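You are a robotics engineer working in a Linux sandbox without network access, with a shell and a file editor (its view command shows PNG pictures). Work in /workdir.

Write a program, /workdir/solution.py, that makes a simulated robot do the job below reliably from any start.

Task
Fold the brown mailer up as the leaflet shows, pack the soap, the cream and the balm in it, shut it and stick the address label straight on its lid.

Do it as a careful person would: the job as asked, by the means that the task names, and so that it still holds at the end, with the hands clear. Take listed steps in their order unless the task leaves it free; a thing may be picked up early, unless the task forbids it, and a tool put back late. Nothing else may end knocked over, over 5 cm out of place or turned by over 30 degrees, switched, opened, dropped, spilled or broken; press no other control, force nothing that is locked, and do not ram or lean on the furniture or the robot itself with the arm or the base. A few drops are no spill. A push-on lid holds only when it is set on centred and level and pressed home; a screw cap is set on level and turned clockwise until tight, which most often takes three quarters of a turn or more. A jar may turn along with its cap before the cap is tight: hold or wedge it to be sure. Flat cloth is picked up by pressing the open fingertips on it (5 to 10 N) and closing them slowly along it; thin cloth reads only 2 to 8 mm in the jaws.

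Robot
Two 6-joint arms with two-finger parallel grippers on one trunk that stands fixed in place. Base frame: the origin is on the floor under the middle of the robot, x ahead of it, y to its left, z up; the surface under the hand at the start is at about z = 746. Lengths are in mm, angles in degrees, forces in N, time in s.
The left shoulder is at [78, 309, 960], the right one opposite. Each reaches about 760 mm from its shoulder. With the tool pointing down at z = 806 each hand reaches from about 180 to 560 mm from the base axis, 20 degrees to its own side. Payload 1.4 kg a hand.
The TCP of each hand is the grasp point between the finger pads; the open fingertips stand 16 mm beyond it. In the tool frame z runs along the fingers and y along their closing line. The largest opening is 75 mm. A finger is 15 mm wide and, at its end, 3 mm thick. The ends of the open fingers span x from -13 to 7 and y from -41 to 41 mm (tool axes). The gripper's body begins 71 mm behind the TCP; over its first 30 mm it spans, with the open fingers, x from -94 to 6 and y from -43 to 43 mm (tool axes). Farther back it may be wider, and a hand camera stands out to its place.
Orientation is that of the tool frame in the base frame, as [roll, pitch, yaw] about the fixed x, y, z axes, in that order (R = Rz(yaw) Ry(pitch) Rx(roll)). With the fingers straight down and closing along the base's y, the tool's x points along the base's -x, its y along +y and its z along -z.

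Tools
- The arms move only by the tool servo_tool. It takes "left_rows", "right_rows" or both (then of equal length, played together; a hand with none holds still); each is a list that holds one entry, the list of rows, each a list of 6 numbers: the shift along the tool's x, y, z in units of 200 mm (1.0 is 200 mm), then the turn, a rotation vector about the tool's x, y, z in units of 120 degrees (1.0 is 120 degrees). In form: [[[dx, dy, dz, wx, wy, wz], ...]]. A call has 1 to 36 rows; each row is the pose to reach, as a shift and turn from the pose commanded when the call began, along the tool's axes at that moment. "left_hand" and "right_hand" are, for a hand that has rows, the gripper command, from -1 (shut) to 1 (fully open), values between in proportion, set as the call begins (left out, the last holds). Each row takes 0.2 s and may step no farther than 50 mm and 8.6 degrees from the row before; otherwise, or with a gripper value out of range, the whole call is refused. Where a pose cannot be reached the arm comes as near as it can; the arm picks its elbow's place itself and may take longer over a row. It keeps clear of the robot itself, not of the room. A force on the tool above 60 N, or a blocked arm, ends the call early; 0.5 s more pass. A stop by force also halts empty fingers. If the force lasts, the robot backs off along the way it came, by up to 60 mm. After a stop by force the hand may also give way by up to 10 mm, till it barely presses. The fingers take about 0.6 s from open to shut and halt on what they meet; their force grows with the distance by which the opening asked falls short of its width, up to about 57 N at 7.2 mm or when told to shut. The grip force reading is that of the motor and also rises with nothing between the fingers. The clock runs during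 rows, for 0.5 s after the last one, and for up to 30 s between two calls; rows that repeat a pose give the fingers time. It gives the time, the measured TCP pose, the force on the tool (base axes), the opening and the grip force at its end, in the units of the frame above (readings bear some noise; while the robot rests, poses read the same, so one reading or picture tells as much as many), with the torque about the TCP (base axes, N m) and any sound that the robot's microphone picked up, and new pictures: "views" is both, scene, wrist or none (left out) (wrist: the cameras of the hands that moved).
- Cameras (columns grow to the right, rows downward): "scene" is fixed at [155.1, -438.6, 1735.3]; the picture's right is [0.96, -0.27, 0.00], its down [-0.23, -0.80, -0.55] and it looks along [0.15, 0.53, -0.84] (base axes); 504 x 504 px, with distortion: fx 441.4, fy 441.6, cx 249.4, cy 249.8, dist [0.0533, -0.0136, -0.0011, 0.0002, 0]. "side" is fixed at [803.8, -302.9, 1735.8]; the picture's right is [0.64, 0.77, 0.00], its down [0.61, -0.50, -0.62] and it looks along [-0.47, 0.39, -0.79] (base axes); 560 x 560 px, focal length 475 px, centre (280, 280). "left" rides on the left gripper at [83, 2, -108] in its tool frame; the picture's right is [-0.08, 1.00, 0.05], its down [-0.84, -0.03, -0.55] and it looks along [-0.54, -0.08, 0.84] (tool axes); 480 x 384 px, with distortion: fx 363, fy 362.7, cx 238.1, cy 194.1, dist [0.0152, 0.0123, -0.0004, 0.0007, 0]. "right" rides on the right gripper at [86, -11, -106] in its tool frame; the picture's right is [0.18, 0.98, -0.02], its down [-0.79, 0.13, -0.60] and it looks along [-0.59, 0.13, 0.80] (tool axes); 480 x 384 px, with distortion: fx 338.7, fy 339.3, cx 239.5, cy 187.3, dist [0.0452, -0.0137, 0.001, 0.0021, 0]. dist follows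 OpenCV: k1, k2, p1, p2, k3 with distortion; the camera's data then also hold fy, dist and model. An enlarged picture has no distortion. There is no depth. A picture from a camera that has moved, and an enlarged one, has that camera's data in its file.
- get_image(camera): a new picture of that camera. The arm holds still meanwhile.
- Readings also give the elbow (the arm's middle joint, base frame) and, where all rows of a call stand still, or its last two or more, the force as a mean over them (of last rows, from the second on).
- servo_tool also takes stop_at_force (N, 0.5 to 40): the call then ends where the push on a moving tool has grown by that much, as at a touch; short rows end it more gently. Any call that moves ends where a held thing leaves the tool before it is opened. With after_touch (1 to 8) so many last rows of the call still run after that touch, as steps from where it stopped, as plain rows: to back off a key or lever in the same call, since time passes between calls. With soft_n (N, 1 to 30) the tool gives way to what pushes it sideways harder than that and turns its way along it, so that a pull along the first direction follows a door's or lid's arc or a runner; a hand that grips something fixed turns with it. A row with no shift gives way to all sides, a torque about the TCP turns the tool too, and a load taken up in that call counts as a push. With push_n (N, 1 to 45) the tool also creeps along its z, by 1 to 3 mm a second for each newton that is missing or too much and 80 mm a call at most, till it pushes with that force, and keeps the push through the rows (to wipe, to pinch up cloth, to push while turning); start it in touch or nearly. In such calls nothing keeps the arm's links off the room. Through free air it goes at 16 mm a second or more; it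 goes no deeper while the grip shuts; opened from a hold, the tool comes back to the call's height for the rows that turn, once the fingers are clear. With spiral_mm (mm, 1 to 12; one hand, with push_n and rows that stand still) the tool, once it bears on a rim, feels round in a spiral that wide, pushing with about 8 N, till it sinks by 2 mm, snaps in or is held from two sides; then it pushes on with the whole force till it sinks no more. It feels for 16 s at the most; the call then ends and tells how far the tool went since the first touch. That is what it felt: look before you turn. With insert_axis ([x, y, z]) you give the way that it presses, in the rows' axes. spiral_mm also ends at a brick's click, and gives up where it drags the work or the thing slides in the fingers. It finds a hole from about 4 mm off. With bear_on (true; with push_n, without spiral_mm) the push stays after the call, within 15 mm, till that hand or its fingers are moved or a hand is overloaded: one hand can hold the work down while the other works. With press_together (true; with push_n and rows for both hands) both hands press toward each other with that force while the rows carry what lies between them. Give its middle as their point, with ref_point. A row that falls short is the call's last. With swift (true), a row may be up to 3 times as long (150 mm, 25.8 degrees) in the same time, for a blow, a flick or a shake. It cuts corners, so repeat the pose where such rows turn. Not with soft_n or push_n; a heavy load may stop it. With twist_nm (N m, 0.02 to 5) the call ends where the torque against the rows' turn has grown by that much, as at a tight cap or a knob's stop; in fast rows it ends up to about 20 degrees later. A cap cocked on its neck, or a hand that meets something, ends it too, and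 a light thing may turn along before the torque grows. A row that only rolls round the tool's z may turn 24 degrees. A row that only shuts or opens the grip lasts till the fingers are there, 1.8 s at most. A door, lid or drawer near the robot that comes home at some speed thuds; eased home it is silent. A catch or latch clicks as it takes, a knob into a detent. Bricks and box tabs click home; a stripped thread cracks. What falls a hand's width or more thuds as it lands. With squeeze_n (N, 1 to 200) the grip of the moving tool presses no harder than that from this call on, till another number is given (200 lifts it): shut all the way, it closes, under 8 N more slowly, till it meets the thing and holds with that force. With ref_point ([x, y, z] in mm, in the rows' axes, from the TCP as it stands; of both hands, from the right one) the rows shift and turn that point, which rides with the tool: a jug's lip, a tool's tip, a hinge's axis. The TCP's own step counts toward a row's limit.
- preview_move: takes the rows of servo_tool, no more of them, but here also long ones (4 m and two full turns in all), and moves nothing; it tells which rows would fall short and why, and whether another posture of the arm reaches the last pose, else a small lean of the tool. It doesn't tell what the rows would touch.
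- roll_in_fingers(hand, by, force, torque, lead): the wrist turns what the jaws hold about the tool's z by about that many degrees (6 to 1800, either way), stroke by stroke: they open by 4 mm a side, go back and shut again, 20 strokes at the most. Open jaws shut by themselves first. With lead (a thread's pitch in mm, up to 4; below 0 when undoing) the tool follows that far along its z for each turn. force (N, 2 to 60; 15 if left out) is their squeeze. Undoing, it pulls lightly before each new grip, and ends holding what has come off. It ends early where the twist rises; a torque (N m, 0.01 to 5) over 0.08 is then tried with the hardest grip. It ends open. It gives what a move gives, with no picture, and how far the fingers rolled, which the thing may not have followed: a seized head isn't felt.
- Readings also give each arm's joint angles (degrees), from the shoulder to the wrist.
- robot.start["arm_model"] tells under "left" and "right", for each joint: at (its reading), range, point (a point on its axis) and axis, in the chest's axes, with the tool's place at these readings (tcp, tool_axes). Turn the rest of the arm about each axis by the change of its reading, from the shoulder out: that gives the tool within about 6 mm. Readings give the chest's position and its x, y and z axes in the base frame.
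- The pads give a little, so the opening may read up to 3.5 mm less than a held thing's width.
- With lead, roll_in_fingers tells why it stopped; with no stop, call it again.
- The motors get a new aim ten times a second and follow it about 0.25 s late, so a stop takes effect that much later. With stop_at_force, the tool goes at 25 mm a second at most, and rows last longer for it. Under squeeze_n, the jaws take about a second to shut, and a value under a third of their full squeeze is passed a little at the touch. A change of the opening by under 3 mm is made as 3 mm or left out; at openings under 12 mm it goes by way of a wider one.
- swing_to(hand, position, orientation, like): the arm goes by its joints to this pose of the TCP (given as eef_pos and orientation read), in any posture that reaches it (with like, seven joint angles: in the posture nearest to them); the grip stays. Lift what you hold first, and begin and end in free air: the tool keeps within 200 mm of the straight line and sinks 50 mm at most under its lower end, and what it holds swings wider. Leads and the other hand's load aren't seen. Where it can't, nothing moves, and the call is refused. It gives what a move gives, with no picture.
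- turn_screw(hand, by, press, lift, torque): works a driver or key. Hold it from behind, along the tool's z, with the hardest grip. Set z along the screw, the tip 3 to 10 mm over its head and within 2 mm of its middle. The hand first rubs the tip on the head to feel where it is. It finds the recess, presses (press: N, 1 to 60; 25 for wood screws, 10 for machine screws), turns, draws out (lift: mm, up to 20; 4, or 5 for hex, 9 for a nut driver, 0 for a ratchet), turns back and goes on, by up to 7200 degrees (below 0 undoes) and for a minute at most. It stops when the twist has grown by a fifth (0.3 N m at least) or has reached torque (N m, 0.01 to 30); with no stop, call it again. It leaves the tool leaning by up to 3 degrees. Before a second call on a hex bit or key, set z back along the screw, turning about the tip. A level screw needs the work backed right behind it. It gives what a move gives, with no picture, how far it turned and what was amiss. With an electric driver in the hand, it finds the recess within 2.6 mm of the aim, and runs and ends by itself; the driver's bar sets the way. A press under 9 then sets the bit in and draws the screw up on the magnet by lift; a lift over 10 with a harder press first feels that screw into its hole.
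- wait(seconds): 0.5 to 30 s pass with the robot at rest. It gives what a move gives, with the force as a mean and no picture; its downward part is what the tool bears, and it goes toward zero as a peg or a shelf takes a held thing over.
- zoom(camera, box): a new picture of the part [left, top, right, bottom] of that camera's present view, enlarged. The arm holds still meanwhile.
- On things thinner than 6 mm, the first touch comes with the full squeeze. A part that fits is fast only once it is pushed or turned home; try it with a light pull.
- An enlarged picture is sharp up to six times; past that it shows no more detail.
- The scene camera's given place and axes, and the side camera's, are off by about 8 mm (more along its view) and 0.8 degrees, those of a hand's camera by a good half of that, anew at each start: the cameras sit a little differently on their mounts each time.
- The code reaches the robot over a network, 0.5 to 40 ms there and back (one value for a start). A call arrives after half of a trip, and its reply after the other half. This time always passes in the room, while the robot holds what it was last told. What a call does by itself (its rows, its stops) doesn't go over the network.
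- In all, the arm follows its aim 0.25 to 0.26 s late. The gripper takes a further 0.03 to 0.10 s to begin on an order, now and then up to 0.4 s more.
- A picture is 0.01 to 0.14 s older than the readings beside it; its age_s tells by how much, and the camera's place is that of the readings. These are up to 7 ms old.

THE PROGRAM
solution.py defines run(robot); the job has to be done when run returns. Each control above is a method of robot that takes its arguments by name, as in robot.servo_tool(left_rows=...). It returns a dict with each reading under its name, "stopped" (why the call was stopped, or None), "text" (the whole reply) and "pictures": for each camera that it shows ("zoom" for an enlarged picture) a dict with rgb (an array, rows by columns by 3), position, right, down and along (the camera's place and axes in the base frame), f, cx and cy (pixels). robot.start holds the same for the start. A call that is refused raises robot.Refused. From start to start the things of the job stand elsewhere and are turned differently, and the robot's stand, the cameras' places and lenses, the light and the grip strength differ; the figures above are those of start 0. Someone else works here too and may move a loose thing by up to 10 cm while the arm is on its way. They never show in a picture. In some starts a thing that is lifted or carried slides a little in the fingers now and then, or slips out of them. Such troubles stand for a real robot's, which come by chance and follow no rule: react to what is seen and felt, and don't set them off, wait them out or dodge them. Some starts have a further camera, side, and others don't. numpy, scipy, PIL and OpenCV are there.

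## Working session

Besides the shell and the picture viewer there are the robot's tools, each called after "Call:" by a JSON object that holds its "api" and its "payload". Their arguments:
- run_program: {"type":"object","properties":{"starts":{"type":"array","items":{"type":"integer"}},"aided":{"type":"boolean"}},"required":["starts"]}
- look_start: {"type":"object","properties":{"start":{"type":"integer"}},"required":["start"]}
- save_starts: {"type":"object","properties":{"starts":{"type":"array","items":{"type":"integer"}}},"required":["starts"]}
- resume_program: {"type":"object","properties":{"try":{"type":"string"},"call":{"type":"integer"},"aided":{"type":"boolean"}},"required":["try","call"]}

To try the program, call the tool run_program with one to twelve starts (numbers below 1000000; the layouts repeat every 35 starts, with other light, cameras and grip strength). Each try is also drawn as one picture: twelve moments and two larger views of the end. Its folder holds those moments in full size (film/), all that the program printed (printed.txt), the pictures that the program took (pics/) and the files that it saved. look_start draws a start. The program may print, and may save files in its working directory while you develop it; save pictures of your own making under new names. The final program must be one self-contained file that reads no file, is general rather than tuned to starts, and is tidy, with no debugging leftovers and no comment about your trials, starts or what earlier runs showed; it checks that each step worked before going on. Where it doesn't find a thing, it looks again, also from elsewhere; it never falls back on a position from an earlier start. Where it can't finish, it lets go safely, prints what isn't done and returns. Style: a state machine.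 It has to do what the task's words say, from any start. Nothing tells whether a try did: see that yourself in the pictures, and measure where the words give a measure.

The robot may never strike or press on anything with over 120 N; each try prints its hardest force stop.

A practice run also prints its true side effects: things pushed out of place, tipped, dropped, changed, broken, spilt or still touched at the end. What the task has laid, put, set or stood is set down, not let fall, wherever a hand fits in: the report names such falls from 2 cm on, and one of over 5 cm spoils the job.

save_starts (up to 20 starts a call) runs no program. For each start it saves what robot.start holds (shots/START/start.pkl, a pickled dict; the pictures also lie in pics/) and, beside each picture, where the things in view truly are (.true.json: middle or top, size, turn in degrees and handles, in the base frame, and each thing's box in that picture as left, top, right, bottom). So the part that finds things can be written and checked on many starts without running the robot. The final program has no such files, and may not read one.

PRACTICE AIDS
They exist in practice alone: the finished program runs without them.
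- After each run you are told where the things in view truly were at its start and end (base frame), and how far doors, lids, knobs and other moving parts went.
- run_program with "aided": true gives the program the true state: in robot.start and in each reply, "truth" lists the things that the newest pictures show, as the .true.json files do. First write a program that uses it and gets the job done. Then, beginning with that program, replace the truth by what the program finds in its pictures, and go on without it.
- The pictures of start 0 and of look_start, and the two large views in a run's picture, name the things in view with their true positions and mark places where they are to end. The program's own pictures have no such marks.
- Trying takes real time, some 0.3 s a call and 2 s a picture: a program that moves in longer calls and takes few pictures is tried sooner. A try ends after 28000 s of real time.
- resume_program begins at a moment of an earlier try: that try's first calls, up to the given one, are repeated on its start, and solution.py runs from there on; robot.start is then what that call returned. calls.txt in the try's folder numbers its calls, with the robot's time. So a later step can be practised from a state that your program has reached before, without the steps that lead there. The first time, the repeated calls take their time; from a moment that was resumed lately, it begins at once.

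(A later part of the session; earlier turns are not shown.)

```bash
cd /workdir && cat src/n_job.py src/j_pack.py
```

```text
from m_label import *  # DEV


# ---------------------------------------------------------------- the job

# Room (mm) that the flat blank should keep from each thing, and how much that matters.
ELBOW_ROOM = [("feeder", 12, 1.0), ("feeder", 70, 0.008), ("board", 14, 1.0), ("board", 45, 0.01), ("leaflet", 8, 1.0)]


class Job(Labeller):
    """The state machine. Each state does a step, checks it and names the state that follows."""

    TRIES = 6

    def __init__(self, robot):
        super().__init__(robot)
        self.state, self.visits = ("survey",), Counter()
        self.nearest, self.flaws = 0.0, []

    def run(self):
        while self.state != ("done",) and self.visits[self.state] < self.TRIES:
            if enter(self): return  # TRACE
            self.visits[self.state] += 1
            try:
                if self.shaken and self.state != ("survey",):
                    free = [hand for hand in HANDS if hand not in self.burdens]
                    self.look(free[self.visits[self.state] % len(free)], "back", "lid")
                self.state = getattr(self, "state_" + self.state[0])(*self.state[1:])
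            except (Failure, self.rig.robot.Refused) as trouble:
                print(f"{' '.join(self.state)}: {trouble}")
                if failed(self, trouble): return  # TRACE
                self.let_go()
        for hand in list(self.burdens):
            self.attempt(self.put_back, hand)
        self.let_go()
        if self.state != ("done",):
            self.flaws.append(f"the step '{' '.join(self.state)}' and all that follows it")
        print("Not done: " + "; ".join(self.flaws) if self.flaws else "The mailer is packed, shut and labelled.")

    def attempt(self, step, *args, **options):
        try:
            step(*args, **options)
        except (Failure, self.rig.robot.Refused) as trouble:
            print(f"letting go: {trouble}")

    def let_go(self):
        """Free the hands of the mailer and draw them back. What they carry stays in them."""
        for hand in sorted(HANDS, key=lambda h: h in self.holds):
            self.attempt(self.release, hand)
            if hand not in self.burdens:
                self.attempt(self.rig.grip, hand, max(self.arms[hand].opening + 8, 26), squeeze_n=200)
            self.attempt(self.park, hand)
        self.angles.update(bottom=0.0, front=self.angles["front"] + self.angles["bottom"])
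        self.shaken = True

    def crowding(self, spots, yaw, wishes=ELBOW_ROOM):
        """How badly the flat blank would lack room at each of these spots."""
        rim = cut_edges({})[0][::3] @ rot(EZ, yaw).T + spots[:, None]
        return 0.3 * np.maximum(self.nearest - spots[:, 0], 0) ** 2 + sum(
            weight * np.maximum(room - box_distance(rim, *self.obstacles[name]).min(1), 0) ** 2
            for name, room, weight in wishes)

    def folding_place(self):
        """Where the blank has room, both lying straight and turned for folding."""
        options = []
        for y in range(-150, 96, 5):
            spots = np.array([(x, y, 0) for x in range(370, 451, 5)])
            turned = np.array([turned_for_folding(x, y) for x in spots[:, 0]])
            cost = (self.crowding(spots, 0) + self.crowding(turned[:, :3, 3], heading_of(turned[0]), ELBOW_ROOM[:-1])) / 2
            cost += ((spots[:, 0] - 400) / 25) ** 2 + ((y + 60) / 35) ** 2
            options.append((cost.min(), *spots[cost.argmin(), :2]))
        note("folding place", np.array(min(options)))  # TRACE
        return placed(*min(options)[1:], 0)

    def way_to(self, goal):
        """Places that lead the flat blank to the goal past its neighbours."""
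        count = steps_between(self.place, goal, 100, 16)
        offsets = plan_grid((-60, -60), (61, 61), 6, 0).reshape(-1, 3)
        places = [blend(self.place, goal, i / count) for i in range(1, count)]
        costs = [self.crowding(p[:3, 3] + offsets, heading_of(p)) + (offsets ** 2).sum(1) / 100 for p in places]
        return [shifted(p, offsets[cost.argmin()]) for p, cost in zip(places, costs)] + [goal]

    def box_place(self, room, yaw, low, high, x=410):
        """A place for the box with this room to the feeder, between these bounds of y."""
        return placed(max(x, self.nearest - 45), np.clip(corners(self.obstacles["feeder"])[:, 1].max() + room, low, high), yaw)

    def closing_place(self):
        return self.box_place(210, 0, 15, 55)

    def state_survey(self):
        for hand in HANDS:
            self.park(hand)
        if not self.find_blank():
            raise Failure("the blank is not in sight")
        x, y = self.place[:2, 3]
        self.obstacles = {"right": Block(placed(400, y - 530, 0), vec(400, 300, 80)),
                          "left": Block(placed(400, y + 530, 0), vec(400, 300, 30)),
                          "leaflet": Block(placed(x + 400, y, 0), vec(110, 400, 230))}
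        self.calibrate("right")
        self.check_blank()
        self.recentre("right")
        anchor(self)  # TRACE
        self.nearest = self.place[0, 3] - 28
        self.find_label(self.beside("right"))
        self.park("right")
        self.calibrate("left")
        self.check_blank()
        self.find_leaflet("left")
        self.find_cartons(CARTONS, self.beside("left"))
        del self.obstacles["left"]
        self.find_board()
        self.shaken = False
        self.look("left", "left inner", "lid")
        return "align",

    def state_align(self):
        goal, attempt = self.folding_place(), self.visits[self.state] - 1
        if steps_between(self.place, goal, 7 + 3 * attempt, 2.5 + attempt / 2) == 1:
            return "tip",
        # The fingers take the diagonal that turns the blank best, or the other one if that has not worked.
        ahead = (1 if heading_of(self.place) > 0 else -1) * (-1) ** (attempt in (2, 4))
        self.slide(vec(ahead * (DEPTH + 8), EAR_END + 3, 0), vec(ahead * 9, 16, 0), self.way_to(goal))
        self.park("right")
        self.look("left", "left inner", "lid")
        return self.state

    def state_tip(self):
        if self.angles["bottom"] > 8 or self.angles["front"] > 15:
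            return "prop",
        if steps_between(self.place, self.folding_place(), 24, 5.5) > 1:
            self.let_go()
            del self.visits["align",]
            return "align",
        self.tip_up()
        self.look("left", "lid", "left wing")
        return ("prop",) if self.angles["bottom"] > 8 else self.state

    def state_prop(self):
        if self.angles["back"] > 30:
            return "back",
        if self.angles["bottom"] + self.angles["front"] < 8:
            return "tip",
        self.raise_back()
        self.look("right", "lid", "right inner")
        return self.state

    def push_off(self):
        """If the blank has slipped toward the robot, push it off by the ears of its back wall."""
        goal = turned_for_folding(*self.folding_place()[:2, 3])
        way, yaw = min(goal[0, 3], 410) - self.place[0, 3], heading_of(self.place)
        if way < 25 or self.place[0, 3] > 377:
            return
        self.release("right")
        turn = np.clip(heading_of(goal) - yaw, -way / 4, way / 4)
        self.slide(vec(DEPTH - 4, 125, 12), -14 * EX, [placed(*self.place[:2, 3] + (way, 0), yaw + turn)], (1, -1, 1))
        self.park("right")
        self.look("left", "back", "left back ear", "left front ear")

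    def state_back(self):
        self.push_off()
        if self.angles["back"] > 80:
            return "front",
        self.hold_flap()
        self.set_back()
        self.look("left", "back", "left back ear", "left front ear")
        return self.state

    def state_front(self):
        if self.angles["front"] > 75:
            return "ear", "left", "back"
        self.hold_flap()
        self.set_front()
        self.look("left", "back", "left back ear", "left front ear")
        return self.state

    def state_ear(self, side, wall):
        if self.angles[f"{side} {wall} ear"] > 88 - self.visits[self.state]:
            return ("ear", side, "front") if wall == "back" else ("flap", side)
        self.hold_flap() if side == "left" else self.take_side("left")
        self.fold_ear(side, wall)
        self.look(side, "back", side + " back ear", side + " front ear", side + " outer")
        return self.state

    def steady(self, side):
        """The other hand grips the box while this side's flap is folded."""
        if self.holds.get(other(side)) not in ("front", "side"):
            self.take_front("right", [{"back": 88}]) if side == "left" else self.take_side("left")
            self.look(side, "back", side + " top", side + " inner")

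    def state_flap(self, side):
        if self.angles[side + " outer"] > 20:
            return "roll", side
        self.steady(side)
        self.raise_flap(side)
        self.look(side, "back", side + " top", side + " inner")
        return self.state

    def state_roll(self, side):
        if side in self.walls:
            return ("swap",) if side == "left" else ("turn",)
        self.steady(side)
        leaning_back, askew = self.angles["back"] < 82, heading_of(self.place) > 8
        if leaning_back:
            self.square_back(side)
        if askew:
            self.carry(other(side), placed(max(self.place[0, 3], 405), self.place[1, 3] + 15, 0))
        if leaning_back or askew:
            self.look(side, "back", side + " top", side + " inner")
        self.roll_flap(side)
        self.release(other(side))
        self.park(other(side))
        return self.state

    def state_swap(self):
        self.take_side("left")
        self.carry("left", self.box_place(340, 0, -60, min(self.place[1, 3] + 120, 150), 398))
        self.look("right", "back", "right back ear", "right front ear")
        return "ear", "right", "back"

    def state_turn(self):
        self.take_side("right")
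        self.carry("right", self.box_place(210, 40, -30, 60, 385))
        self.release("right")
        self.park("right")
        self.look("left", "back")
        return "pick", "cream"

    def state_pick(self, name):
        if self.visits["stow", name] and self.lies_inside(name):
            return "packed", name
        last = self.goods[name]
        way = [Block(blend(last.place, self.place, k), vec(90, 90, 0)) for k in (0.4, 0.75, 1)]
        self.find_cartons([name], self.around(last, 260) + [self.around(b, 440)[0] for b in way] + self.beside("left"))
        if steps_between(last.place, self.goods[name].place, 30, 360) > 1:
            self.find_cartons([name], self.around(self.goods[name], 260))
        self.rig.heard = ""
        self.pick(name)
        if "crack" in self.rig.heard:
            self.flaws.append(f"the carton of the {name} has been dented")
        return "stow", name

    def state_stow(self, name):
        if "left" in self.burdens:
            self.stow(name)
            self.look("left", "back")
        return "packed" if self.lies_inside(name) else "pick", name

    def state_packed(self, name):
        self.packed.append(name)
        self.obstacles.pop(name, None)
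        rest = [n for n in CARTONS if n not in self.packed]
        return ("pick", rest[0]) if rest else ("face",)

    def state_face(self):
        self.take_side("right")
        self.carry("right", self.box_place(175, 0, -40, 60))
        self.look("left", "lid", "left wing")
        return "wing", "left"

    def state_wing(self, side):
        wing = side + " wing"
        if self.angles[wing] > 93 - 2 * self.visits[self.state]:
            return ("wing", "right") if side == "left" else ("tuck",)
        self.take_side(other(side))
        if side in self.holds:
            self.release(side)
            self.park(side)
        if side == "right" and self.visits[self.state] == 1:
            self.carry("left", self.closing_place())
            self.look(side, "lid", wing)
        self.turn_wing(side) if self.angles[wing] < 35 else self.pinch_wing(side)
        self.look(side, "lid", wing, "tuck")
        return self.state

    def state_tuck(self):
        if self.angles["tuck"] > 28:
            return "lid",
        self.take_side("left")
        self.break_tuck("right")
        self.release("left")
        self.park("left")
        self.look("right", "lid", "tuck")
        return self.state

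    def state_lid(self):
        if self.angles["lid"] + self.angles["back"] > 177:
            return "peel",
        if not self.tucked_in() and (self.angles["lid"] > 14 or steps_between(self.place, self.closing_place(), 22, 6) > 1):
            return "reopen",
        self.visits.pop(("reopen",), None)
        self.make_way("left")
        self.shut_lid("right")
        self.park("left")
        self.look("right", "lid")
        return self.state if self.tucked_in() else ("reopen",)

    def state_reopen(self):
        if self.angles["lid"] > 14:
            shapes = [{"lid": a} for a in np.linspace(0, self.angles["lid"], 4)]
            self.hold("right", -15, [4 - WIDTH], 30, shapes, height=HEIGHT + THICK)
            self.raise_lid("left")
        elif steps_between(self.place, self.closing_place(), 22, 6) > 1:
            self.take_side("left")
            self.carry("left", self.closing_place())
        else:
            return "lid",
        self.let_go()
        return self.state

    def state_peel(self):
        self.find_label(self.around(self.label, 230) + self.beside("right"))
        grip, take_tilt, lay_tilt, turn = self.plan_label()
        if turn:
            self.slide(vec(DEPTH + 11, 70, 50), 14 * EX, [self.place @ placed(0, 0, turn)])
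            self.park("left")
            self.look("right", "lid")
            return self.state
        self.take_label(grip, take_tilt, lay_tilt)
        return "stick",

    def state_stick(self):
        if "right" in self.burdens:
            self.look("left", "lid")
            self.stick_label()
        return ("rub",) if self.label_on_lid() is not None else ("peel",)

    def state_rub(self):
        self.rub_label()
        self.look("right", "lid")
        off = self.label_on_lid()
        note("label off", off, lab(), lab("brown mailer"), tr("lid"))  # TRACE
        if off is None or np.hypot(*off[:2]) > 15 or abs(off[5]) > 6:
            self.flaws.append("the label is not straight in the middle of the lid")
        if self.angles["lid"] + self.angles["back"] < 174:
            self.flaws.append("the lid has come up again")
        return "done",


def run(robot):
    Job(robot).run()
from i_sides import *  # DEV


# ---------------------------------------------------------------- the goods

SQUEEZE = {"cream": 4, "balm": 4, "soap": 7}
# Each lies across the box: how far back, and how the hand is rolled to clear the walls and the lid.
BERTHS = {"cream": (14, -8), "balm": (-18, -1), "soap": (-4, -6)}
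GRIP_HEIGHT = 6
# What a hand carries: the poses that would put it back, and how it is held.
Burden = namedtuple("Burden", "way_back grip")


class Packer(SideFolder):

    def pick(self, name):
        """Take a carton across its width, slowly and lightly."""
        hand, arm, carton = "left", self.arms["left"], self.goods[name]
        width = 2 * carton.half[1]
        opening = min(width + 18, 75)

        def at(flip, lean, roll):
            axes = rot(EX, roll) @ rot(EY, lean) @ leaning(0, 0, 0)
            return carton.place @ placed(0, 0, flip) @ tip_pose((0, 0, GRIP_HEIGHT - carton.half[2]), axes)

        options = [(abs(b - 20) / 60 + abs(r) / 15, (f, b, r))
                   for f in (0, 180) for b in range(5, 51, 5) for r in range(-24, 25, 6)]
        del self.obstacles[name]
        try:
            flip, lean, roll = self.choose(hand, options, [(at, self.angles, opening)])
        finally:
            self.obstacles[name] = carton
        pose = at(flip, lean, roll)
        above = self.within_reach(hand, shifted(backed(pose, 25), 15 * EZ))
        self.go(hand, above, opening, [above])
        if not self.still_lies(name):
            raise Failure(f"the {name} has been moved")
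        self.rig.line(hand, [pose], 40)
        if arm.pose[2, 3] < pose[2, 3] + 7:
            self.rig.grip(hand, 0, 9, squeeze_n=SQUEEZE[name])
        st(self, "gripped " + name, hand); note(lab(name))  # TRACE
        if not width / 2 - 2 < arm.opening < width + 10:
            self.rig.line(hand, [pose, pose, above], 60, opening)
            raise Failure(f"the {name} is not in the fingers")
        del self.obstacles[name]
        reach = carton.half[0] - carton.half[1]
        arm.load = [(*p, np.hypot(*carton.half[1:]) + 3)
                    for p in apply(inv(pose) @ carton.place, np.linspace(-reach * EX, reach * EX, 4))]
        self.burdens[hand] = Burden([above, pose], lean)
        self.rig.line(hand, [above], 60)
        self.check_carton(name)

    def check_carton(self, name):
        if self.arms["left"].opening < 10:
            self.unload("left", 0)
            raise Failure(f"the {name} has slipped out of the fingers")

    def unload(self, hand, opening):
        del self.burdens[hand]
        self.arms[hand].load = []
        self.rig.grip(hand, opening, 3, squeeze_n=200)

    def put_back(self, hand):
        above, pose = self.burdens[hand].way_back
        self.go(hand, above, None, [pose], 40)
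        self.unload(hand, self.arms[hand].opening + 14)
        self.rig.line(hand, [above], 60)

    def stow(self, name):
        """Set the carton down in the box. The soap lies on the other two."""
        hand, arm = "left", self.arms["left"]
        floor = THICK + (name == "soap") * CARTON_HEIGHT
        u, roll = BERTHS[name]
        axes = rot(EX, roll) @ rot(EY, self.burdens[hand].grip) @ leaning(0, 0, 0)
        pose = self.place @ placed(u, 0, 90) @ tip_pose((0, 0, floor + GRIP_HEIGHT), axes)
        above = shifted(pose, (HEIGHT + 30 - floor) * (EZ + math.tan(math.radians(roll)) * self.place[:3, 0]))
        self.go(hand, above, None, [above] * 6)
        st(self, "above", hand); note(lab(name))  # TRACE
        self.check_carton(name)
        self.shove(hand, [shifted(pose, 10 * EZ), pose, pose, pose], [-k * EZ for k in (0, 0, 1.5, 1.5)], 50)
        st(self, "down", hand); note(lab(name))  # TRACE
        if arm.pose[2, 3] > pose[2, 3] + 16:
            self.rig.line(hand, [above], 80)
            raise Failure(f"the {name} does not go down into the box")
        self.unload(hand, arm.opening + 7)
        self.rig.line(hand, [above], 80)
        st(self, "out", hand); note(lab(name))  # TRACE
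```

```bash
cd /workdir && cat src/c_rig.py; grep -n "def seek_fold" -A32 src/b_fit.py
```

```text
from b_fit import *  # DEV


# ---------------------------------------------------------------- the arms
# The work frame has the base's axes, with z = 0 on the table top.

TIP = vec(0, 0, 16)
FRICTION = vec(0.15, 0.39, 0.18, 0.14, 0.24, 0.23)
BACKLASH = 0.13
STIFFNESS = vec(78, 78, 74, 14, 14, 11)
# Errors of an arm: joint zeros, joint scales, sag of the wrist, stand, camera mount.
ERROR_MEAN = np.r_[0, 0.6, 0.4, 0, 0, 0, -0.2, 0, -0.4, 0, -0.2, 0, 0.4, 0.1, 0.2, 0.13,
                   0, 0, 0, 0, -0.9, 0, np.zeros(6)]
ERROR_SIGMA = np.r_[1.2, 1.2, 1.2, 2.5, 2.5, 2.5, 0.3, 0.8, 0.6, 0.7, 0.5, 0.2, 0.3, 0.3, 0.1, 0.1,
                    20, 20, 12, 0.4, 0.5, 1.0, 5, 4, 5, 0.4, 0.4, 0.4]
# Half the thickness of the shut fingers along the tool's z.
FINGER_Z, FINGER_HALF = vec(-63, -53, -12, 16), vec(23.3, 23.3, 6.3, 1.9)


class Failure(Exception):
    """A step that cannot be finished."""


def tool_pose(tip, pointing, front):
    """Tool pose with the fingertips at tip, the fingers along pointing and the camera toward front."""
    z = unit(np.asarray(pointing, float))
    y = unit(np.cross(z, front))
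    return tip_pose(tip, np.c_[np.cross(y, z), y, z])


def tip_pose(tip, r):
    return frame(r, np.asarray(tip, float) - r @ TIP)


def shifted(t, d):
    return frame(t[:3, :3], t[:3, 3] + d)


def backed(t, distance):
    return t @ frame(p=(0, 0, -distance))


def reading(reply, hand):
    turn = Rotation.from_euler("xyz", reply[hand + "_orientation"], degrees=True)
    return frame(turn.as_matrix(), reply[hand + "_eef_pos"])


class Arm:
    """One arm: what it reads, what it was last told, and where its tool truly is."""

    def __init__(self, start, hand, table):
        self.hand, self.chain = hand, Chain(start, hand)
        self.stand = frame(p=(0, 0, -table))
        self.errors = ERROR_MEAN.copy()
        self.aim = reading(start, hand)
        self.mount = inv(self.aim) @ View(start["pictures"][hand]).pose
        self.way, self.push = np.zeros(6), np.zeros(3)
        self.sights, self.outline, self.tint, self.load = [], None, None, []
        self.q, self.slack = self.chain.at, 0.0
        self.read(start)
        self.wanted = self.q

    def read(self, reply):
        seed = np.array(reply[self.hand + "_joint angles"], float)[JOINTS]
        q = self.chain.solve(reading(reply, self.hand), seed)[0]
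        self.slack = np.clip(self.slack + (q[0] - self.q[0]) / BACKLASH, -1, 1)
        self.q = q
        self.opening = reply[self.hand + "_grip_width"]
        self.force = np.array(reply.get(self.hand + "_mean force", reply[self.hand + "_contact_force"]), float)

    def true_pose(self, q, slack, errors=None):
        e = self.errors if errors is None else errors
        tool, points, axes = self.chain.links(q)
        load = (np.cross(apply(tool, vec(-44, 0, -115)) - points[3:5], -0.011 * EZ) * axes[3:5]).sum(1)
        dq = e[:6] + e[6:12] * (q - vec(20, 50, 70, 45, 90, 0)) / 100
        dq[0] -= BACKLASH * slack
        dq[3:5] += e[12:14] * load + e[14:16] * np.tanh(load / 0.1)
        return self.foot(e) @ self.chain.links(q + dq)[0]

    def foot(self, errors):
        """The robot's base frame in the work frame, as this arm finds it."""
        root = self.chain.points[0]
        return self.stand @ frame(rotvec(errors[19:22]), errors[16:19] + root) @ frame(p=-root)

    @property
    def pose(self):
        return self.true_pose(self.q, self.slack)

    @property
    def tip(self):
        return apply(self.pose, TIP)

    @property
    def goal(self):
        return self.true_pose(self.wanted, self.way[0])

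    def eye(self, errors=None):
        e = self.errors if errors is None else errors
        return self.mount @ frame(rotvec(e[25:28]), e[22:25])

    def posture(self, poses):
        """Nearly exact joint readings for many true tool poses, and the places of the arm's joints."""
        foot = self.foot(self.errors)
        q, joints = self.chain.posture(inv(foot) @ np.asarray(poses))
        return q - self.errors[:6], apply(foot, joints)

    def poses(self, postures):
        return self.foot(self.errors) @ self.chain.links(postures + self.errors[:6])[0]

    def lead(self, q, push):
        """How far the joints' commands have to lie ahead for the fingertips to exert this push."""
        tool, points, axes = self.chain.links(q)
        tip = tool[..., None, :3, :3] @ TIP + tool[..., None, :3, 3]
        return np.degrees(np.cross(axes, tip - points) @ push / 1000 / STIFFNESS)

    def lag(self, pose=None):
        """The further push that would bring the fingertips to where they are wanted."""
        leads = np.stack([self.lead(self.q, axis) for axis in np.eye(3)], 1)
        wanted = self.wanted if pose is None else self.joints(pose, self.slack)
        return np.linalg.lstsq(leads / FRICTION[:, None], (wanted - self.q) / FRICTION, rcond=None)[0]

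    def joints(self, pose, slack=0.0):
        exact = self.posture(pose)[0]
        if exact[2] < -50:
            return exact
        q = np.clip(exact, self.chain.low, self.chain.high)
        for _ in range(2):
            q = q + wrap(exact - self.posture(self.true_pose(q, slack))[0])
        return q

    def relaxed(self, pose, margin):
        """The pose, turned about the fingertips as far as it takes to keep the joints off their ends."""
        for _ in range(8):
            q = self.joints(pose)
            if self.chain.margin(q) >= margin:
                break
            inside = np.clip(q, self.chain.low + margin + 1, self.chain.high - margin - 1)
            tip, turn = apply(pose, TIP), self.true_pose(q + 0.6 * (inside - q), 0.0)[:3, :3]
            too_far = q[2] < -50
            pose = tip_pose(tip, rot(unit(np.cross(EZ, self.chain.points[0] - tip)), 4) @ pose[:3, :3] if too_far else turn)
        return pose

    def rows(self, path, pushes):
        """Rows for true tool poses, led so that the soft joints overcome their friction and exert the pushes."""
        aims = [self.aim]
        for pose, push in zip(path, pushes):
            q = self.joints(pose, self.way[0])
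            if -25 < self.chain.margin(q) < 1 or q[2] < -50:
                q = self.joints(self.relaxed(pose, 1), self.way[0])
            if self.chain.margin(q) < -3:
                raise Failure(f"the {self.hand} hand cannot reach its next pose")
            way = np.clip(self.way + (q - self.wanted) / 0.12, -1, 1)
            q[0] += BACKLASH * (way[0] - self.way[0])
            self.wanted, self.way = q, way
            self.push = np.array(push, float)
            lead = FRICTION * way + self.lead(q, self.push)
            aim = self.chain.links(np.clip(q + lead, self.chain.low + 1, self.chain.high - 1))[0]
            step = gap(aims[-1], aim)
            excess = max(np.linalg.norm(step[:3]) / 49.5, np.linalg.norm(step[3:]) / 8.5)
            aims.append(aim if excess <= 1 else blend(aims[-1], aim, 1 / excess))
        back, self.aim = inv(aims.pop(0)), aims[-1]
        return [[float(v) for v in np.r_[d[:3, 3] / 200, logrot(d[:3, :3]) / 120]] for d in (back @ a for a in aims)]

    def restart(self):
        self.aim, self.wanted, self.way = self.chain.links(self.q)[0], self.q, np.zeros(6)
        self.push = np.zeros(3)

    def view(self, picture):
        """The hand camera's picture, with its true pose and with the fingers masked."""
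        view = View(picture)
        view.pose = self.pose @ self.eye()
        for s in (1, -1):
            for rim in ([(7, 16), (-7, 16), (7, -12), (-34, -12)], [(7, -12), (-34, -12), (7, -66), (-96, -50)]):
                corners = [(x, s * (self.opening / 2 + k * np.interp(z - 13 * (z < -20), FINGER_Z, FINGER_HALF)), z)
                           for x, z in rim for k in (0, 1)] + [(7, s * (self.opening / 2 + 23.3), -53)] * (rim[0][1] < 0)
                hull = cv2.convexHull(np.round(view.project(np.array(corners), self.eye())).astype(np.int32))
                cv2.fillConvexPoly(view.free, hull, 0)
        body = [(x, y, z) for x in (7, -96) for y in (-62, 62) for z in (-60, -80)]
        cv2.fillConvexPoly(view.free, cv2.convexHull(view.project(np.array(body), self.eye()).astype(np.int32)), 0)
        view.free = cv2.erode(view.free, np.ones((7, 7) if self.outline else (31, 31)))
        return view

    def trace_fingers(self, views):
        """Find the outline of the shut fingers in pictures with different backgrounds."""
        view = views[0]
        light = cv2.GaussianBlur(np.median([v.layers[..., 0] for v in views], axis=0), (0, 0), 0.8)
        z = np.r_[np.arange(12, -10, -2.0), np.arange(-16, -48, -3.0)]
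        half = np.interp(z, FINGER_Z, FINGER_HALF)
        places = np.vstack([np.c_[0 * z + 6.3, s * half, z] for s in (1, -1)] + [[6.1, 0, 15.6]] * 6)
        outward = np.vstack([np.tile(s * EY, (len(z), 1)) for s in (1, -1)] + [unit(EX + EZ)] * 6)
        px = view.project(places, self.mount)
        across = unit(view.project(places + outward, self.mount) - px)
        shifts = np.stack(np.meshgrid(np.arange(-30, 31), np.arange(-30, 31)), -1).reshape(-1, 1, 2)
        contrast = sample(light, px + shifts + 2 * across) - sample(light, px + shifts - 2 * across)
        px = px + shifts[np.argmax(contrast.sum(1))]
        offsets = np.arange(-9, 9.1, 0.5)
        rise = np.gradient(np.exp(sample(light, px[:, None] + offsets[:, None] * across[:, None])), axis=1)
        offset, _ = peaks(offsets, rise / rise.max(), 8)
        self.outline = (view, places, across, px + offset[:, None] * across)

    def calibrate(self):
        """Fit the arm's errors to the camera poses that were measured against the blank."""
        def residual(e):
            parts = [root @ gap(seen, inv(place) @ self.true_pose(q, slack, e) @ self.eye(e))
                     for q, slack, place, seen, root in self.sights]
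            if self.outline:
                view, places, across, found = self.outline
                parts.append(((view.project(places, self.eye(e)) - found) * across).sum(1) / 3)
            return np.concatenate(parts + [(e - ERROR_MEAN) / ERROR_SIGMA])

        count = 6 * len(self.sights)
        for _ in range(2):
            r = residual(self.errors)
            jac = np.stack([(residual(self.errors + d) - r) / 0.01 for d in 0.01 * np.eye(len(ERROR_MEAN))], 1)
            w = np.ones(len(r))
            for _ in range(8):
                step = -np.linalg.solve(jac.T @ (jac * w[:, None]), jac.T @ (w * r))
                misfit = ((r + jac @ step)[:count].reshape(-1, 6) ** 2).mean(1)
                w[:count] = np.repeat(1 / (1 + misfit / 3), 6)
            self.errors = self.errors + step
        return misfit


def steps_between(a, b, shift, turn):
    d = gap(a, b)
    return max(1, math.ceil(np.linalg.norm(d[:3]) / shift), math.ceil(np.linalg.norm(d[3:]) / turn))


def through(start, poses, speed):
    """Row poses along straight lines through the given poses, at about speed mm/s."""
    path = []
    for a, b in zip([start] + list(poses), poses):
        n = steps_between(a, b, min(0.2 * speed, 42), 7.0)
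        at_tip = frame(p=TIP)
        path += [blend(a @ at_tip, b @ at_tip, (i + 1) / n) @ inv(at_tip) for i in range(n)]
    return path


class Rig:
    """Both arms and the cameras, moved and read in the work frame."""

    def __init__(self, robot):
        self.robot = robot
        start = robot.start
        self.table = start["chest position"][2] - 210
        self.arms = {h: Arm(start, h, self.table) for h in HANDS}
        self.fixed = {c: View(p) for c, p in start["pictures"].items() if c not in HANDS}
        for view in self.fixed.values():
            view.pose = shifted(view.pose, -self.table * EZ)
        self.heard = ""

    def call(self, tool, **args):
        reply = getattr(self.robot, tool)(**args)
        if "left_eef_pos" in reply:
            for arm in self.arms.values():
                arm.read(reply)
        self.heard += " ".join(str(v) for k, v in reply.items() if "sound" in k or "heard" in k)
        trace(self, tool, args, reply)  # TRACE
        return reply

    def play(self, paths, grips=None, pushes=None, **options):
        """Run row poses for one or both hands, with a push of the fingertips for each row."""
        count = max(len(p) for p in paths.values())
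        paths = {h: p + p[-1:] * (count - len(p)) for h, p in paths.items()}
        pushes = {h: list((pushes or {}).get(h, [np.zeros(3)])) for h in paths}
        pushes = {h: p + p[-1:] * (count - len(p)) for h, p in pushes.items()}
        first, shortfalls = 0, 0
        for _ in range(count // 36 + 6):
            part = slice(first, min(first + 36, count))
            args = {h + "_rows": [self.arms[h].rows(p[part], pushes[h][part])] for h, p in paths.items()}
            for h, width in (grips or {}).items():
                args[h + "_hand"] = float(np.clip(width / 37.5 - 1, -1, 1))
            reply = self.call("servo_tool", **args, **options)
            stopped = reply["stopped"] or ""
            short = "".join(str(text) for key, text in reply.items() if "out of reach" in key)
            for h in paths if stopped else ():
                self.arms[h].restart()
            for h in (h for h in HANDS if stopped and h not in paths):
                # A stop commands both hands to where they are, so the idle one has to take up its push again.
                goal, push = self.arms[h].goal, self.arms[h].push
                self.arms[h].restart()
                if push.any():
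                    self.call("servo_tool", **{h + "_rows": [self.arms[h].rows([goal] * 3, [push] * 3)]})
            # Card that springs away from the fingers counts as lost; whoever carries checks the grip.
            blocked = stopped and "left the tool" not in stopped
            for h in paths if blocked or short else ():
                self.settle(h, reply)
            shortfalls += bool(short)
            if blocked or shortfalls > 1:
                break
            if stopped or short:
                row = re.search(r"row (\d+)", stopped or short)
                first = min(first + int(row[1]), part.stop) - 1 if row else part.stop - 1
                continue
            for h in paths:
                if abs(self.arms[h].way[0]) == 1:
                    self.arms[h].slack = self.arms[h].way[0]
            first = part.stop
            if first == count:
                return
        raise Failure(f"a move of the {' and '.join(paths)} hand ended early")

    def settle(self, hand, reply):
        """After a call that ended early, command the hand to where it is."""
        self.arms[hand].restart()
        try:
            self.call("swing_to", hand=hand, position=list(reply[hand + "_eef_pos"]),
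                      orientation=list(reply[hand + "_orientation"]))
        except self.robot.Refused:
            pass

    def line(self, hand, poses, speed=100, grip=None, push=(0, 0, 0), **options):
        path = through(self.arms[hand].goal, poses, speed)
        self.play({hand: path}, None if grip is None else {hand: grip}, {hand: [vec(*push)]}, **options)

    def press(self, hand, push, rows=3):
        arm = self.arms[hand]
        self.play({hand: [arm.goal] * rows}, None, {hand: np.linspace(arm.push, push, rows + 1)[1:]})

    def grip(self, hand, width, rows=3, **options):
        self.play({hand: [self.arms[hand].goal] * rows}, {hand: width}, **options)

    def sweep(self, hand, a, b):
        """Row poses from a to b: the fingertips go straight while the wrist turns the way its joints allow."""
        arm = self.arms[hand]
        qa, qb = arm.joints(a), arm.joints(b)
        pa, pb = apply(a, TIP), apply(b, TIP)
        n = steps_between(a, b, 40, 7.0)
        for _ in range(30):
            path = [tip_pose(pa + s * (pb - pa), arm.true_pose(qa + s * (qb - qa), 0.0)[:3, :3])
                    for s in np.arange(1, n + 1) / n]
            if arm.chain.margin(arm.posture(path)[0]).min() < 1:
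                path = [arm.true_pose(qa + s * (qb - qa), 0.0) for s in np.arange(1, n + 1) / n]
            if all(steps_between(p, q, 44, 7.6) == 1 for p, q in zip([a] + path, path)):
                break
            n += 1 + n // 10
        return path

    def picture(self, camera):
        picture = self.call("get_image", camera=camera)["pictures"][camera]
        if camera in HANDS:
            return self.arms[camera].view(picture)
        view = View(picture)
        view.pose = self.fixed[camera].pose
        return view

    def close_up(self, camera, points):
        """An enlarged picture from a fixed camera that takes in these points."""
        whole = self.fixed[camera]
        px = whole.project(points, whole.pose)
        size = np.array(whole.rgb.shape[1::-1])
        half = np.clip(0.5 * np.ptp(px, axis=0).max() + 6, size.min() / 12, size.min() / 2)
        middle = np.clip(0.5 * (px.min(0) + px.max(0)), half, size - half)
        box = [int(round(v)) for v in np.r_[middle - half, middle + half]]
        view = View(self.call("zoom", camera=camera, box=box)["pictures"]["zoom"])
        view.pose = whole.pose
        return view
180:    def seek_fold(self, i):
181-        folds, places = self.split(self.x)
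182-        tries = self.expected[i] + np.arange(-160, 161, 2.0)
183-        tries = tries[(np.abs(tries - self.expected[i]) <= 3 * self.doubts[i]) & (tries > -60) & (tries < (125 if i else 45))]
184-        shapes = np.tile(folds, (len(tries), 1))
185-        shapes[:, i] = tries
186-        poses = np.array([panel_poses(s) for s in shapes])
187-        lowest = mark_heights(poses)[:, MARK_PANEL == i].min(1)
188-        tries, shapes, poses = (part[lowest >= min(-5, lowest.max())] for part in (tries, shapes, poses))
189-        score = sum(s.rate_shapes(p, shapes, poses) for s, p in zip(self.sightings, places))
190-        score = score[:, i] + np.maximum(np.delete(score, i, 1), -3).sum(1)
191-        score -= 3 * np.log1p(((tries - self.expected[i]) / min(self.doubts[i], 10)) ** 2)
192-        best = self.x[3 + i] = tries[score.argmax()]
193-        self.margins[NAMES[i]] = score.max() - score[np.abs(tries - best) > 9].max(initial=score.min())
194-        self.curves = {**getattr(self, "curves", {}), NAMES[i]: (tries, score)}  # TRACE
195-
196-    def polish(self, spreads):
197-        offsets = np.arange(-8, 8.1, 0.5)
198-
199-        def measure(x, spread):
200-            folds, places = self.split(x)
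201-            poses = panel_poses(folds)
202-            matches, weights = [], []
203-            for sighting, place in zip(self.sightings, places):
204-                traced = sighting.trace(place, folds[None], poses[None])
205-                points, px, across, half, weight = (part[traced[-1] > 0] for part in traced)
206-                owners = MARK_PANEL[traced[-1][0] > 0]
207-                shown = sighting.evidence(px[:, None] + offsets[:, None] * across[:, None], across[:, None], half[:, None])
208-                offset, height = peaks(offsets, ndimage.gaussian_filter1d(shown, 1.5, axis=1), spread)
209-                local = ((points - poses[owners, :3, 3])[:, None] @ poses[owners, :3, :3])[:, 0]
210-                matches.append((sighting.view, owners, local, across, px + offset[:, None] * across))
211-                weights.append(0.3 * weight * height ** 2 * (np.abs(offset) < 2 * spread))
212-
```

```bash
cd /workdir && sed -n 140,179p src/b_fit.py; sed -n 213,265p src/b_fit.py; cat src/g_sight.py | sed -n 205,320p
```

```text
class Estimate:
    """The mailer's place and folds as several pictures show them. doubts: how far off (degrees) each fold may be."""

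    def __init__(self, place, angles, doubts, sightings):
        self.base, self.sightings = place, sightings
        self.expected, self.doubts = (np.array([d[n] for n in NAMES], float) for d in (angles, doubts))
        self.x = np.r_[np.zeros(3), self.expected, np.zeros(6 * len(sightings))]
        self.margins, self.sound = dict.fromkeys(NAMES, np.inf), False

    def split(self, x):
        """The folds, and the mailer's place as each camera has it."""
        place = self.base @ placed(*x[:3])
        return x[3:3 + len(NAMES)], [nudge(place, d) for d in x[3 + len(NAMES):].reshape(-1, 6)]

    @property
    def place(self):
        return self.base @ placed(*self.x[:3])

    @property
    def angles(self):
        """The folds, with no panel below the table and a flat blank quite flat."""
        folds = self.split(self.x)[0].copy()
        if np.abs(mark_heights(panel_poses(folds)) - MID).max() < 5:
            folds[:] = 0
        for i in np.repeat(np.arange(len(NAMES)), 6):
            folds[i] += mark_heights(panel_poses(folds))[MARK_PANEL == i].min() < MID - 0.6
        return dict(zip(NAMES, map(float, folds)))

    def seek_place(self, reach, step, turn, turn_step):
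        shifts, turns = np.arange(-reach, reach + 0.1, step), np.arange(-turn, turn + 0.1, turn_step)
        moves = np.stack(np.meshgrid(shifts, shifts, turns), -1)
        scores = [s.rate_places(self.place, self.split(self.x)[0], moves.reshape(-1, 3)).reshape(moves.shape[:3])
                  for s in self.sightings]
        total = sum(s + ndimage.maximum_filter(s, 3) for s in scores) / 2 - 30 * ((moves / (reach, reach, turn)) ** 2).sum(-1)
        self.base = self.place @ placed(*moves.reshape(-1, 3)[total.argmax()])
        self.x[:3] = 0
        return self

            def residual(y):
                folds, places = self.split(y)
                t = panel_poses(folds)
                return np.concatenate([
                    ((view.project((t[owners, :3, :3] @ local[..., None])[..., 0] + t[owners, :3, 3], inv(place) @ view.pose)
                      - found) * across).sum(1) for (view, owners, local, across, found), place in zip(matches, places)])

            return residual, np.concatenate(weights)

        sigma = np.r_[30, 30, 10, self.doubts + 0.01, np.ravel([s.doubt * vec(1, 1, 1, 0.4, 0.4, 0.3) for s in self.sightings])]
        mean = np.r_[self.x[:3], self.expected, np.zeros(6 * len(self.sightings))]
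        self.x = refine(self.x, sigma, measure, spreads, mean)[0]

    def agreement(self):
        """Per picture and panel, the weight of the edges that show where they should, and that of all that should."""
        folds, places = self.split(self.x)
        sums = []
        for sighting, place in zip(self.sightings, places):
            _, px, across, half, weight = sighting.trace(place, folds[None], panel_poses(folds)[None])
            sums.append([np.bincount(MARK_PANEL, w[0]) for w in (weight * sighting.evidence(px, across, half), weight)])
        return np.swapaxes(sums, 0, 1)

    def share(self):
        shown, due = self.agreement()
        return shown.sum() / (due.sum() + 30)

    def merit(self):
        shown, due = self.agreement()
        return (shown - CHANCE * due).sum()

    def vague(self):
        """The folds that were sought far and wide, and that the pictures do not settle."""
        return (np.array(list(self.margins.values())) < 10) & (self.doubts > 10)

    def fit(self):
        """Fit the place, then each fold. Where a panel does not show as it should, its folds are sought afresh."""
        self.seek_place(16, 2, 6, 1)
        self.polish((3, 2))
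        unsure = self.doubts > 2
        for attempt in range(3 * (self.share() > 0.33)):
            for i in np.flatnonzero(unsure):
                self.seek_fold(i)
            self.polish((3, 2, 1.5))
            shown, due = self.agreement().sum(1)
            amiss = shown < 0.55 * due - 2
            for i in range(len(NAMES) - 1, 1, -1):
                amiss[NAMES.index(PANELS[NAMES[i]].parent)] |= amiss[i]
            amiss &= self.doubts > 2
            self.doubts[amiss], self.sound = 40, not amiss.any()
            unsure = amiss | self.vague()
            if self.sound and (attempt or not unsure.any()):
                break
        return self
            distances = np.linalg.norm(points - view.pose[:3, 3], axis=1)[box_distance(points, *inside) < 5]
            note("inside", name, ((distances / view.f[0]) ** 2).sum() / CARTONS[name].prod())  # TRACE
            if ((distances / view.f[0]) ** 2).sum() > 0.2 * CARTONS[name].prod():
                return True
        return False

    def find_board(self):
        cartons = list(self.goods.values())
        whole = Block(frame(p=np.mean([c.place[:3, 3] for c in cartons], 0)), vec(120, 120, 0))
        view = next(self.views("left", self.around(whole, 440)), None) or self.rig.picture("left")
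        self.obstacles["board"] = fit_board(view, cartons)
        check(self, "order board", self.obstacles["board"])  # TRACE

    def find_label(self, spots):
        for view in self.views("right", spots):
            label = fit_label(view, self.arms["right"].tint, frame(p=FEEDER_HEIGHT * EZ))
            if label:
                self.label = self.obstacles["label"] = label
                self.obstacles["feeder"] = Block(label.place @ frame(p=(28, 0, -40)), vec(58, 60, 37))
                self.obstacles["right"] = Block(placed(400, label.place[1, 3] - 430, 0), vec(400, 300, 85))
                check(self, "address label", label)  # TRACE
                return
        raise Failure("the label cannot be found")

    def find_leaflet(self, hand):
        rear = apply(self.place, cut_edges({})[0])[:, 0].max()
        middle = vec(max(rear, 620), self.place[1, 3] / 2, 0)
        spots = [(middle + CORNERS * (50, 170, 0) + (dx, dy, 0), (-1, 0.3 * SIGN[hand], 1.3), 480)
                 for dx, dy in ((80, 0), (140, 0), (80, -120), (80, 120))]
        for view in self.views(hand, spots):
            leaflet = fit_leaflet(view, self.arms[hand].tint, rear - 90)
            if leaflet:
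                self.obstacles["leaflet"] = leaflet
                note("leaflet", apply(leaflet.place, (-100, 0, 0)), heading_of(leaflet.place), "rear", rear)  # TRACE
                return
        raise Failure("the leaflet cannot be found")

    def sighting(self, view, hands, doubt):
        """The view's edges, apart from where these arms are in the picture."""
        for arm in (self.arms[hand] for hand in hands):
            centres, radii, _ = body_spheres(arm, arm.pose, arm.opening)
            radii = radii + 3 + 20 * (radii > 35)
            for px, radius, depth in zip(view.project(centres, view.pose), radii, apply(inv(view.pose), centres)[:, 2]):
                if depth > radius:
                    cv2.circle(view.free, (int(px[0]), int(px[1])), int(radius * view.f[0] / depth), 0, -1)
        return Sighting(view, doubt)

    def overviews(self, points):
        return [self.sighting(self.rig.close_up(camera, points), HANDS, 1.0) for camera in self.trusted]

    def doubts(self):
        """How far (degrees) each fold may be from what is expected."""
        doubts = {n: 40 if self.shaken or abs(a - self.seen_angles[n]) > 8 else 3.5 for n, a in self.angles.items()}
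        for side in self.walls:
            doubts.update({n: 1.5 for n in PANELS if n.startswith(side) and "wing" not in n}, front=1, back=1)
        if self.angles["lid"] > 70:
            doubts.update({"left wing": 1, "right wing": 1})
        doubts["bottom"] *= self.angles["bottom"] > 1 or self.seen_angles["bottom"] > 1
        return doubts

    def check_blank(self):
        """The blank must have lain still while it served as the cameras' measure."""
        seen = Estimate(self.place, self.angles, dict.fromkeys(PANELS, 0), self.overviews(apply(self.place, 1.1 * cut_edges({})[0])))
        if seen.fit().share() < 0.55 or steps_between(self.place, seen.place, 3, 1.5) > 1:
            raise Failure("the blank has been moved")

    def seek_mailer(self):
        """Search widely for a mailer that is not where it was thought to be."""
        for hand in HANDS:
            if hand not in self.holds:
                self.park(hand)
        count = steps_between(self.seen_place, self.place, 70, 25)
        guesses = [blend(self.seen_place, self.place, (i + 0.5) / count) for i in range(count)]
        sightings = self.overviews(guesses[count // 2][:3, 3] + 420 * CORNERS * (1, 1, 0))
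        self.place = max((Estimate(guess, self.angles, self.doubts(), sightings).seek_place(132, 4, 36, 3)
                          for guess in guesses), key=Estimate.merit).place
        note("sought", self.place[:2, 3], heading_of(self.place))  # TRACE

    def glance(self, hand, changes):
        """Measure these folds while the hands stay where they are."""
        angles = self.shape(changes)
        doubts = {n: 15 if n in changes else float(n != "bottom") for n in PANELS}
        sightings = [self.sighting(self.rig.picture(hand), [other(hand)], 2.0)]
        begin_look(self); DEV["first"] -= 1  # TRACE
        seen = Estimate(self.place, angles, doubts, sightings + self.overviews(apply(self.place, 1.15 * cut_edges(angles)[0]))).fit()
        end_look(self, hand, tuple(changes), seen); note("glance", seen.vague().any(), tr("lid", "tuck flap"))  # TRACE
        return seen if seen.share() > 0.5 else None

    def look(self, hand, *panels):
        """Measure the mailer's place and folds. This hand looks from more sides until it is sure of these panels."""
        sightings, best = [], None
        begin_look(self)  # TRACE
        for x, y in ((-0.5, 0.7), (-0.9, 0.1), (0.2, 0.7), (-0.2, -0.2)):
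            rims = [apply(self.panel(n), np.pad(PANELS[n].outline, ((0, 0), (0, 1)))) for n in ("bottom", "front", *panels)]
            spot = np.vstack(rims), self.place[:3, :3] @ (x, SIGN[hand] * y, 1), 330
            sightings += [self.sighting(view, [other(hand)], 2.0) for view in self.views(hand, [spot])]
            overviews = self.overviews(apply(self.place, 1.15 * np.vstack([cut_edges(a)[0] for a in (self.angles, self.seen_angles)])))
            fits = []
            for angles in (self.angles, self.seen_angles):
                fits.append(Estimate(self.place, angles, self.doubts(), sightings + overviews).fit())
                if fits[0].sound or max(abs(self.angles[n] - self.seen_angles[n]) for n in PANELS) < 12:
                    break
            best = max(fits, key=Estimate.merit)
            if best.share() < 0.55:
                note("lost", best.share())  # TRACE
                sightings, best = [], None
                self.seek_mailer()
            elif sightings and not best.vague()[np.isin(NAMES, panels)].any():
                break
        end_look(self, hand, panels, best)  # TRACE
        if best is None:
            raise Failure("the mailer cannot be made out")
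        if self.grasp is not None:
            self.grasp = inv(best.place) @ self.place @ self.grasp
        self.place = self.seen_place = best.place
        self.angles, self.seen_angles, self.shaken = best.angles, best.angles, False
```

```bash
cd /workdir && cat tools/ed.py tools/sm tools/mm; cat exp/job.py tools/build.py; cat tools/data.py | head -80
```

```text
def sub(f,a,b,n=1):
    f=f if '/' in f else '/workdir/src/'+f+'.py'
    s=open(f).read(); assert a in s,(f,a); open(f,'w').write(s.replace(a,b) if n==0 else s.replace(a,b,n))
def between(f,a,b,new):
    f=f if '/' in f else '/workdir/src/'+f+'.py'
    s=open(f).read(); i=s.index(a); j=s.index(b,i) if b else len(s); open(f,'w').write(s[:i]+new+s[j:])
#!/usr/bin/env python3
"""one-screen digest of runs: sm RUNPREFIX"""
import sys,glob,re
for d in sorted(glob.glob('/workdir/runs/'+sys.argv[1]+'*')):
    if not glob.glob(d+'/notes.txt'): continue
    out=[];state='';looks=0
    def flush():
        if looks>{'wing':2+('right' in state),'flap':2,'align':1,'roll':2,'peel':1}.get(state.split(' ')[0],1): out.append(f'{state} x{looks}')
    for l in open(d+'/notes.txt'):
        m=re.match(r'\[(\d+) \d+s\] (.*)',l)
        if not m: continue
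        n,t=m.groups()
        if t.startswith('== CHECK'):
            new=t[14:].split('TRUE')[0].strip()
            if new!=state: flush(); looks=0
            state=new
        elif t.startswith('look'):
            looks+=1
            w=re.findall(r'WRONG \S+ \S+|OFF \[.*?\]|UNSOUND',t)
            if w and '-w' in sys.argv: out.append(f'{n}:'+','.join(x.replace('WRONG ','') for x in w))
        elif t.startswith('FAILURE'): out.append(f'{n} {state}: !{t[8:].split("[")[0].strip()} <'+','.join(re.findall(r"'(\w+)'",t)[1:-1])+'>')
        elif t.startswith('lost'): out.append(f'{n} {t}')
        elif t.startswith('label off'): out.append(re.sub(' +',' ',t.split(']')[0]))
        elif t.startswith('!!') and ('crack' in t or 'thud' in t): out.append(f'{n} {state} {t[3:40]}')
        elif 'Error' in t: out.append(t[-200:])
    print(d[-3:],'|',' | '.join(out),'| END',state)
#!/bin/sh
# mock several starts, show only trouble
cd /workdir; python3 tools/build.py exp/${X:-job}.py
echo "$@" | tr ' ' '\n' | OMP_NUM_THREADS=1 xargs -P2 -I{} sh -c 'timeout 250 python3 tools/mock.py {} > /tmp/mm_{}.txt 2>&1'
for n in "$@"; do awk -v n=$n '/CHECKPOINT/{s=$5" "$6" "$7} /folding place/{fp=$0; sub(/.*place/,"",fp)} /FAILURE|Error|no view| q\[/{l=$0; sub(/^[^\]]*\] /,"",l); print "   ",s,":",l} END{print n,fp,"->",s}' /tmp/mm_$n.txt | sed 's/TRUE//; s/  */ /g' | cut -c1-190; done
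def main(robot):
    DEV['patience']=5; job=revive(Job,robot); job.run()
"""build.py exp/NAME.py [checkpoint.pkl] -> solution.py (development build)"""
import sys,glob,base64,zlib
parts=[open(f).read() for f in sorted(glob.glob('/workdir/src/[a-z]_*.py'))]
s='\n'.join(l for p in parts for l in p.split('\n') if not l.endswith('# DEV'))
ck=" ".join(base64.b64encode(zlib.compress(open(f,"rb").read())).decode() for f in sys.argv[2:])
s+='\nCHECKPOINT = %r\n'%ck+open(sys.argv[1]).read()
compile(s,'solution.py','exec')
open('/workdir/solution.py','w').write(s)
"""offline access to logged pictures with the program's own classes"""
import sys,pickle,os,glob,numpy as np,json,time
sys.path.insert(0,'/workdir/tools')
from sheet import sheet
src='\n'.join(l for f in sorted(glob.glob('/workdir/src/[a-z]_*.py')) for l in open(f).read().split('\n') if not l.endswith('# DEV'))
open('/tmp/all.py','w').write(src); G={'__name__':'sol','CHECKPOINT':''}; exec(compile(src,'/tmp/all.py','exec'),G)
globals().update({k:v for k,v in G.items() if k!='__name__'}); thaw=G['_thaw']
from logs import load
def job_of(run,k=0,cls='Labeller'):
    f=sorted(glob.glob(f'/workdir/runs/{run}/ck_*.pkl'),key=lambda f:int(f.split('_')[-1][:-4]))[k]
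    c=G.get('Job',G[cls]); job=c.__new__(c); job.__dict__.update(thaw(pickle.load(open(f,'rb'))[1])); job.arms=job.rig.arms; return job
def view_of(job,e):
    for h,a in job.arms.items(): a.q,a.slack,a.opening=e['q'][h]
    (c,p),=e['reply']['pictures'].items()
    if c in HANDS: return c,job.arms[c].view(p)
    v=View(p); c=min(e['fixed'],key=lambda k:np.linalg.norm(e['fixed'][k][:2,3]-v.pose[:2,3])); v.pose=job.rig.fixed[c].pose; return c,v
def pics(L): return [e for e in L if e['reply'].get('pictures')]
def all_truth(L):
    T={}
    for e in L:
        for t in e['reply'].get('truth',[]): T.setdefault(t['name'],t)
    return T
def work_from_true(job,T):
    m=T['brown mailer']; return job.place@inv(placed(*m['centre'][:2],m['yaw']+90,m['centre'][2]-1.5))
```

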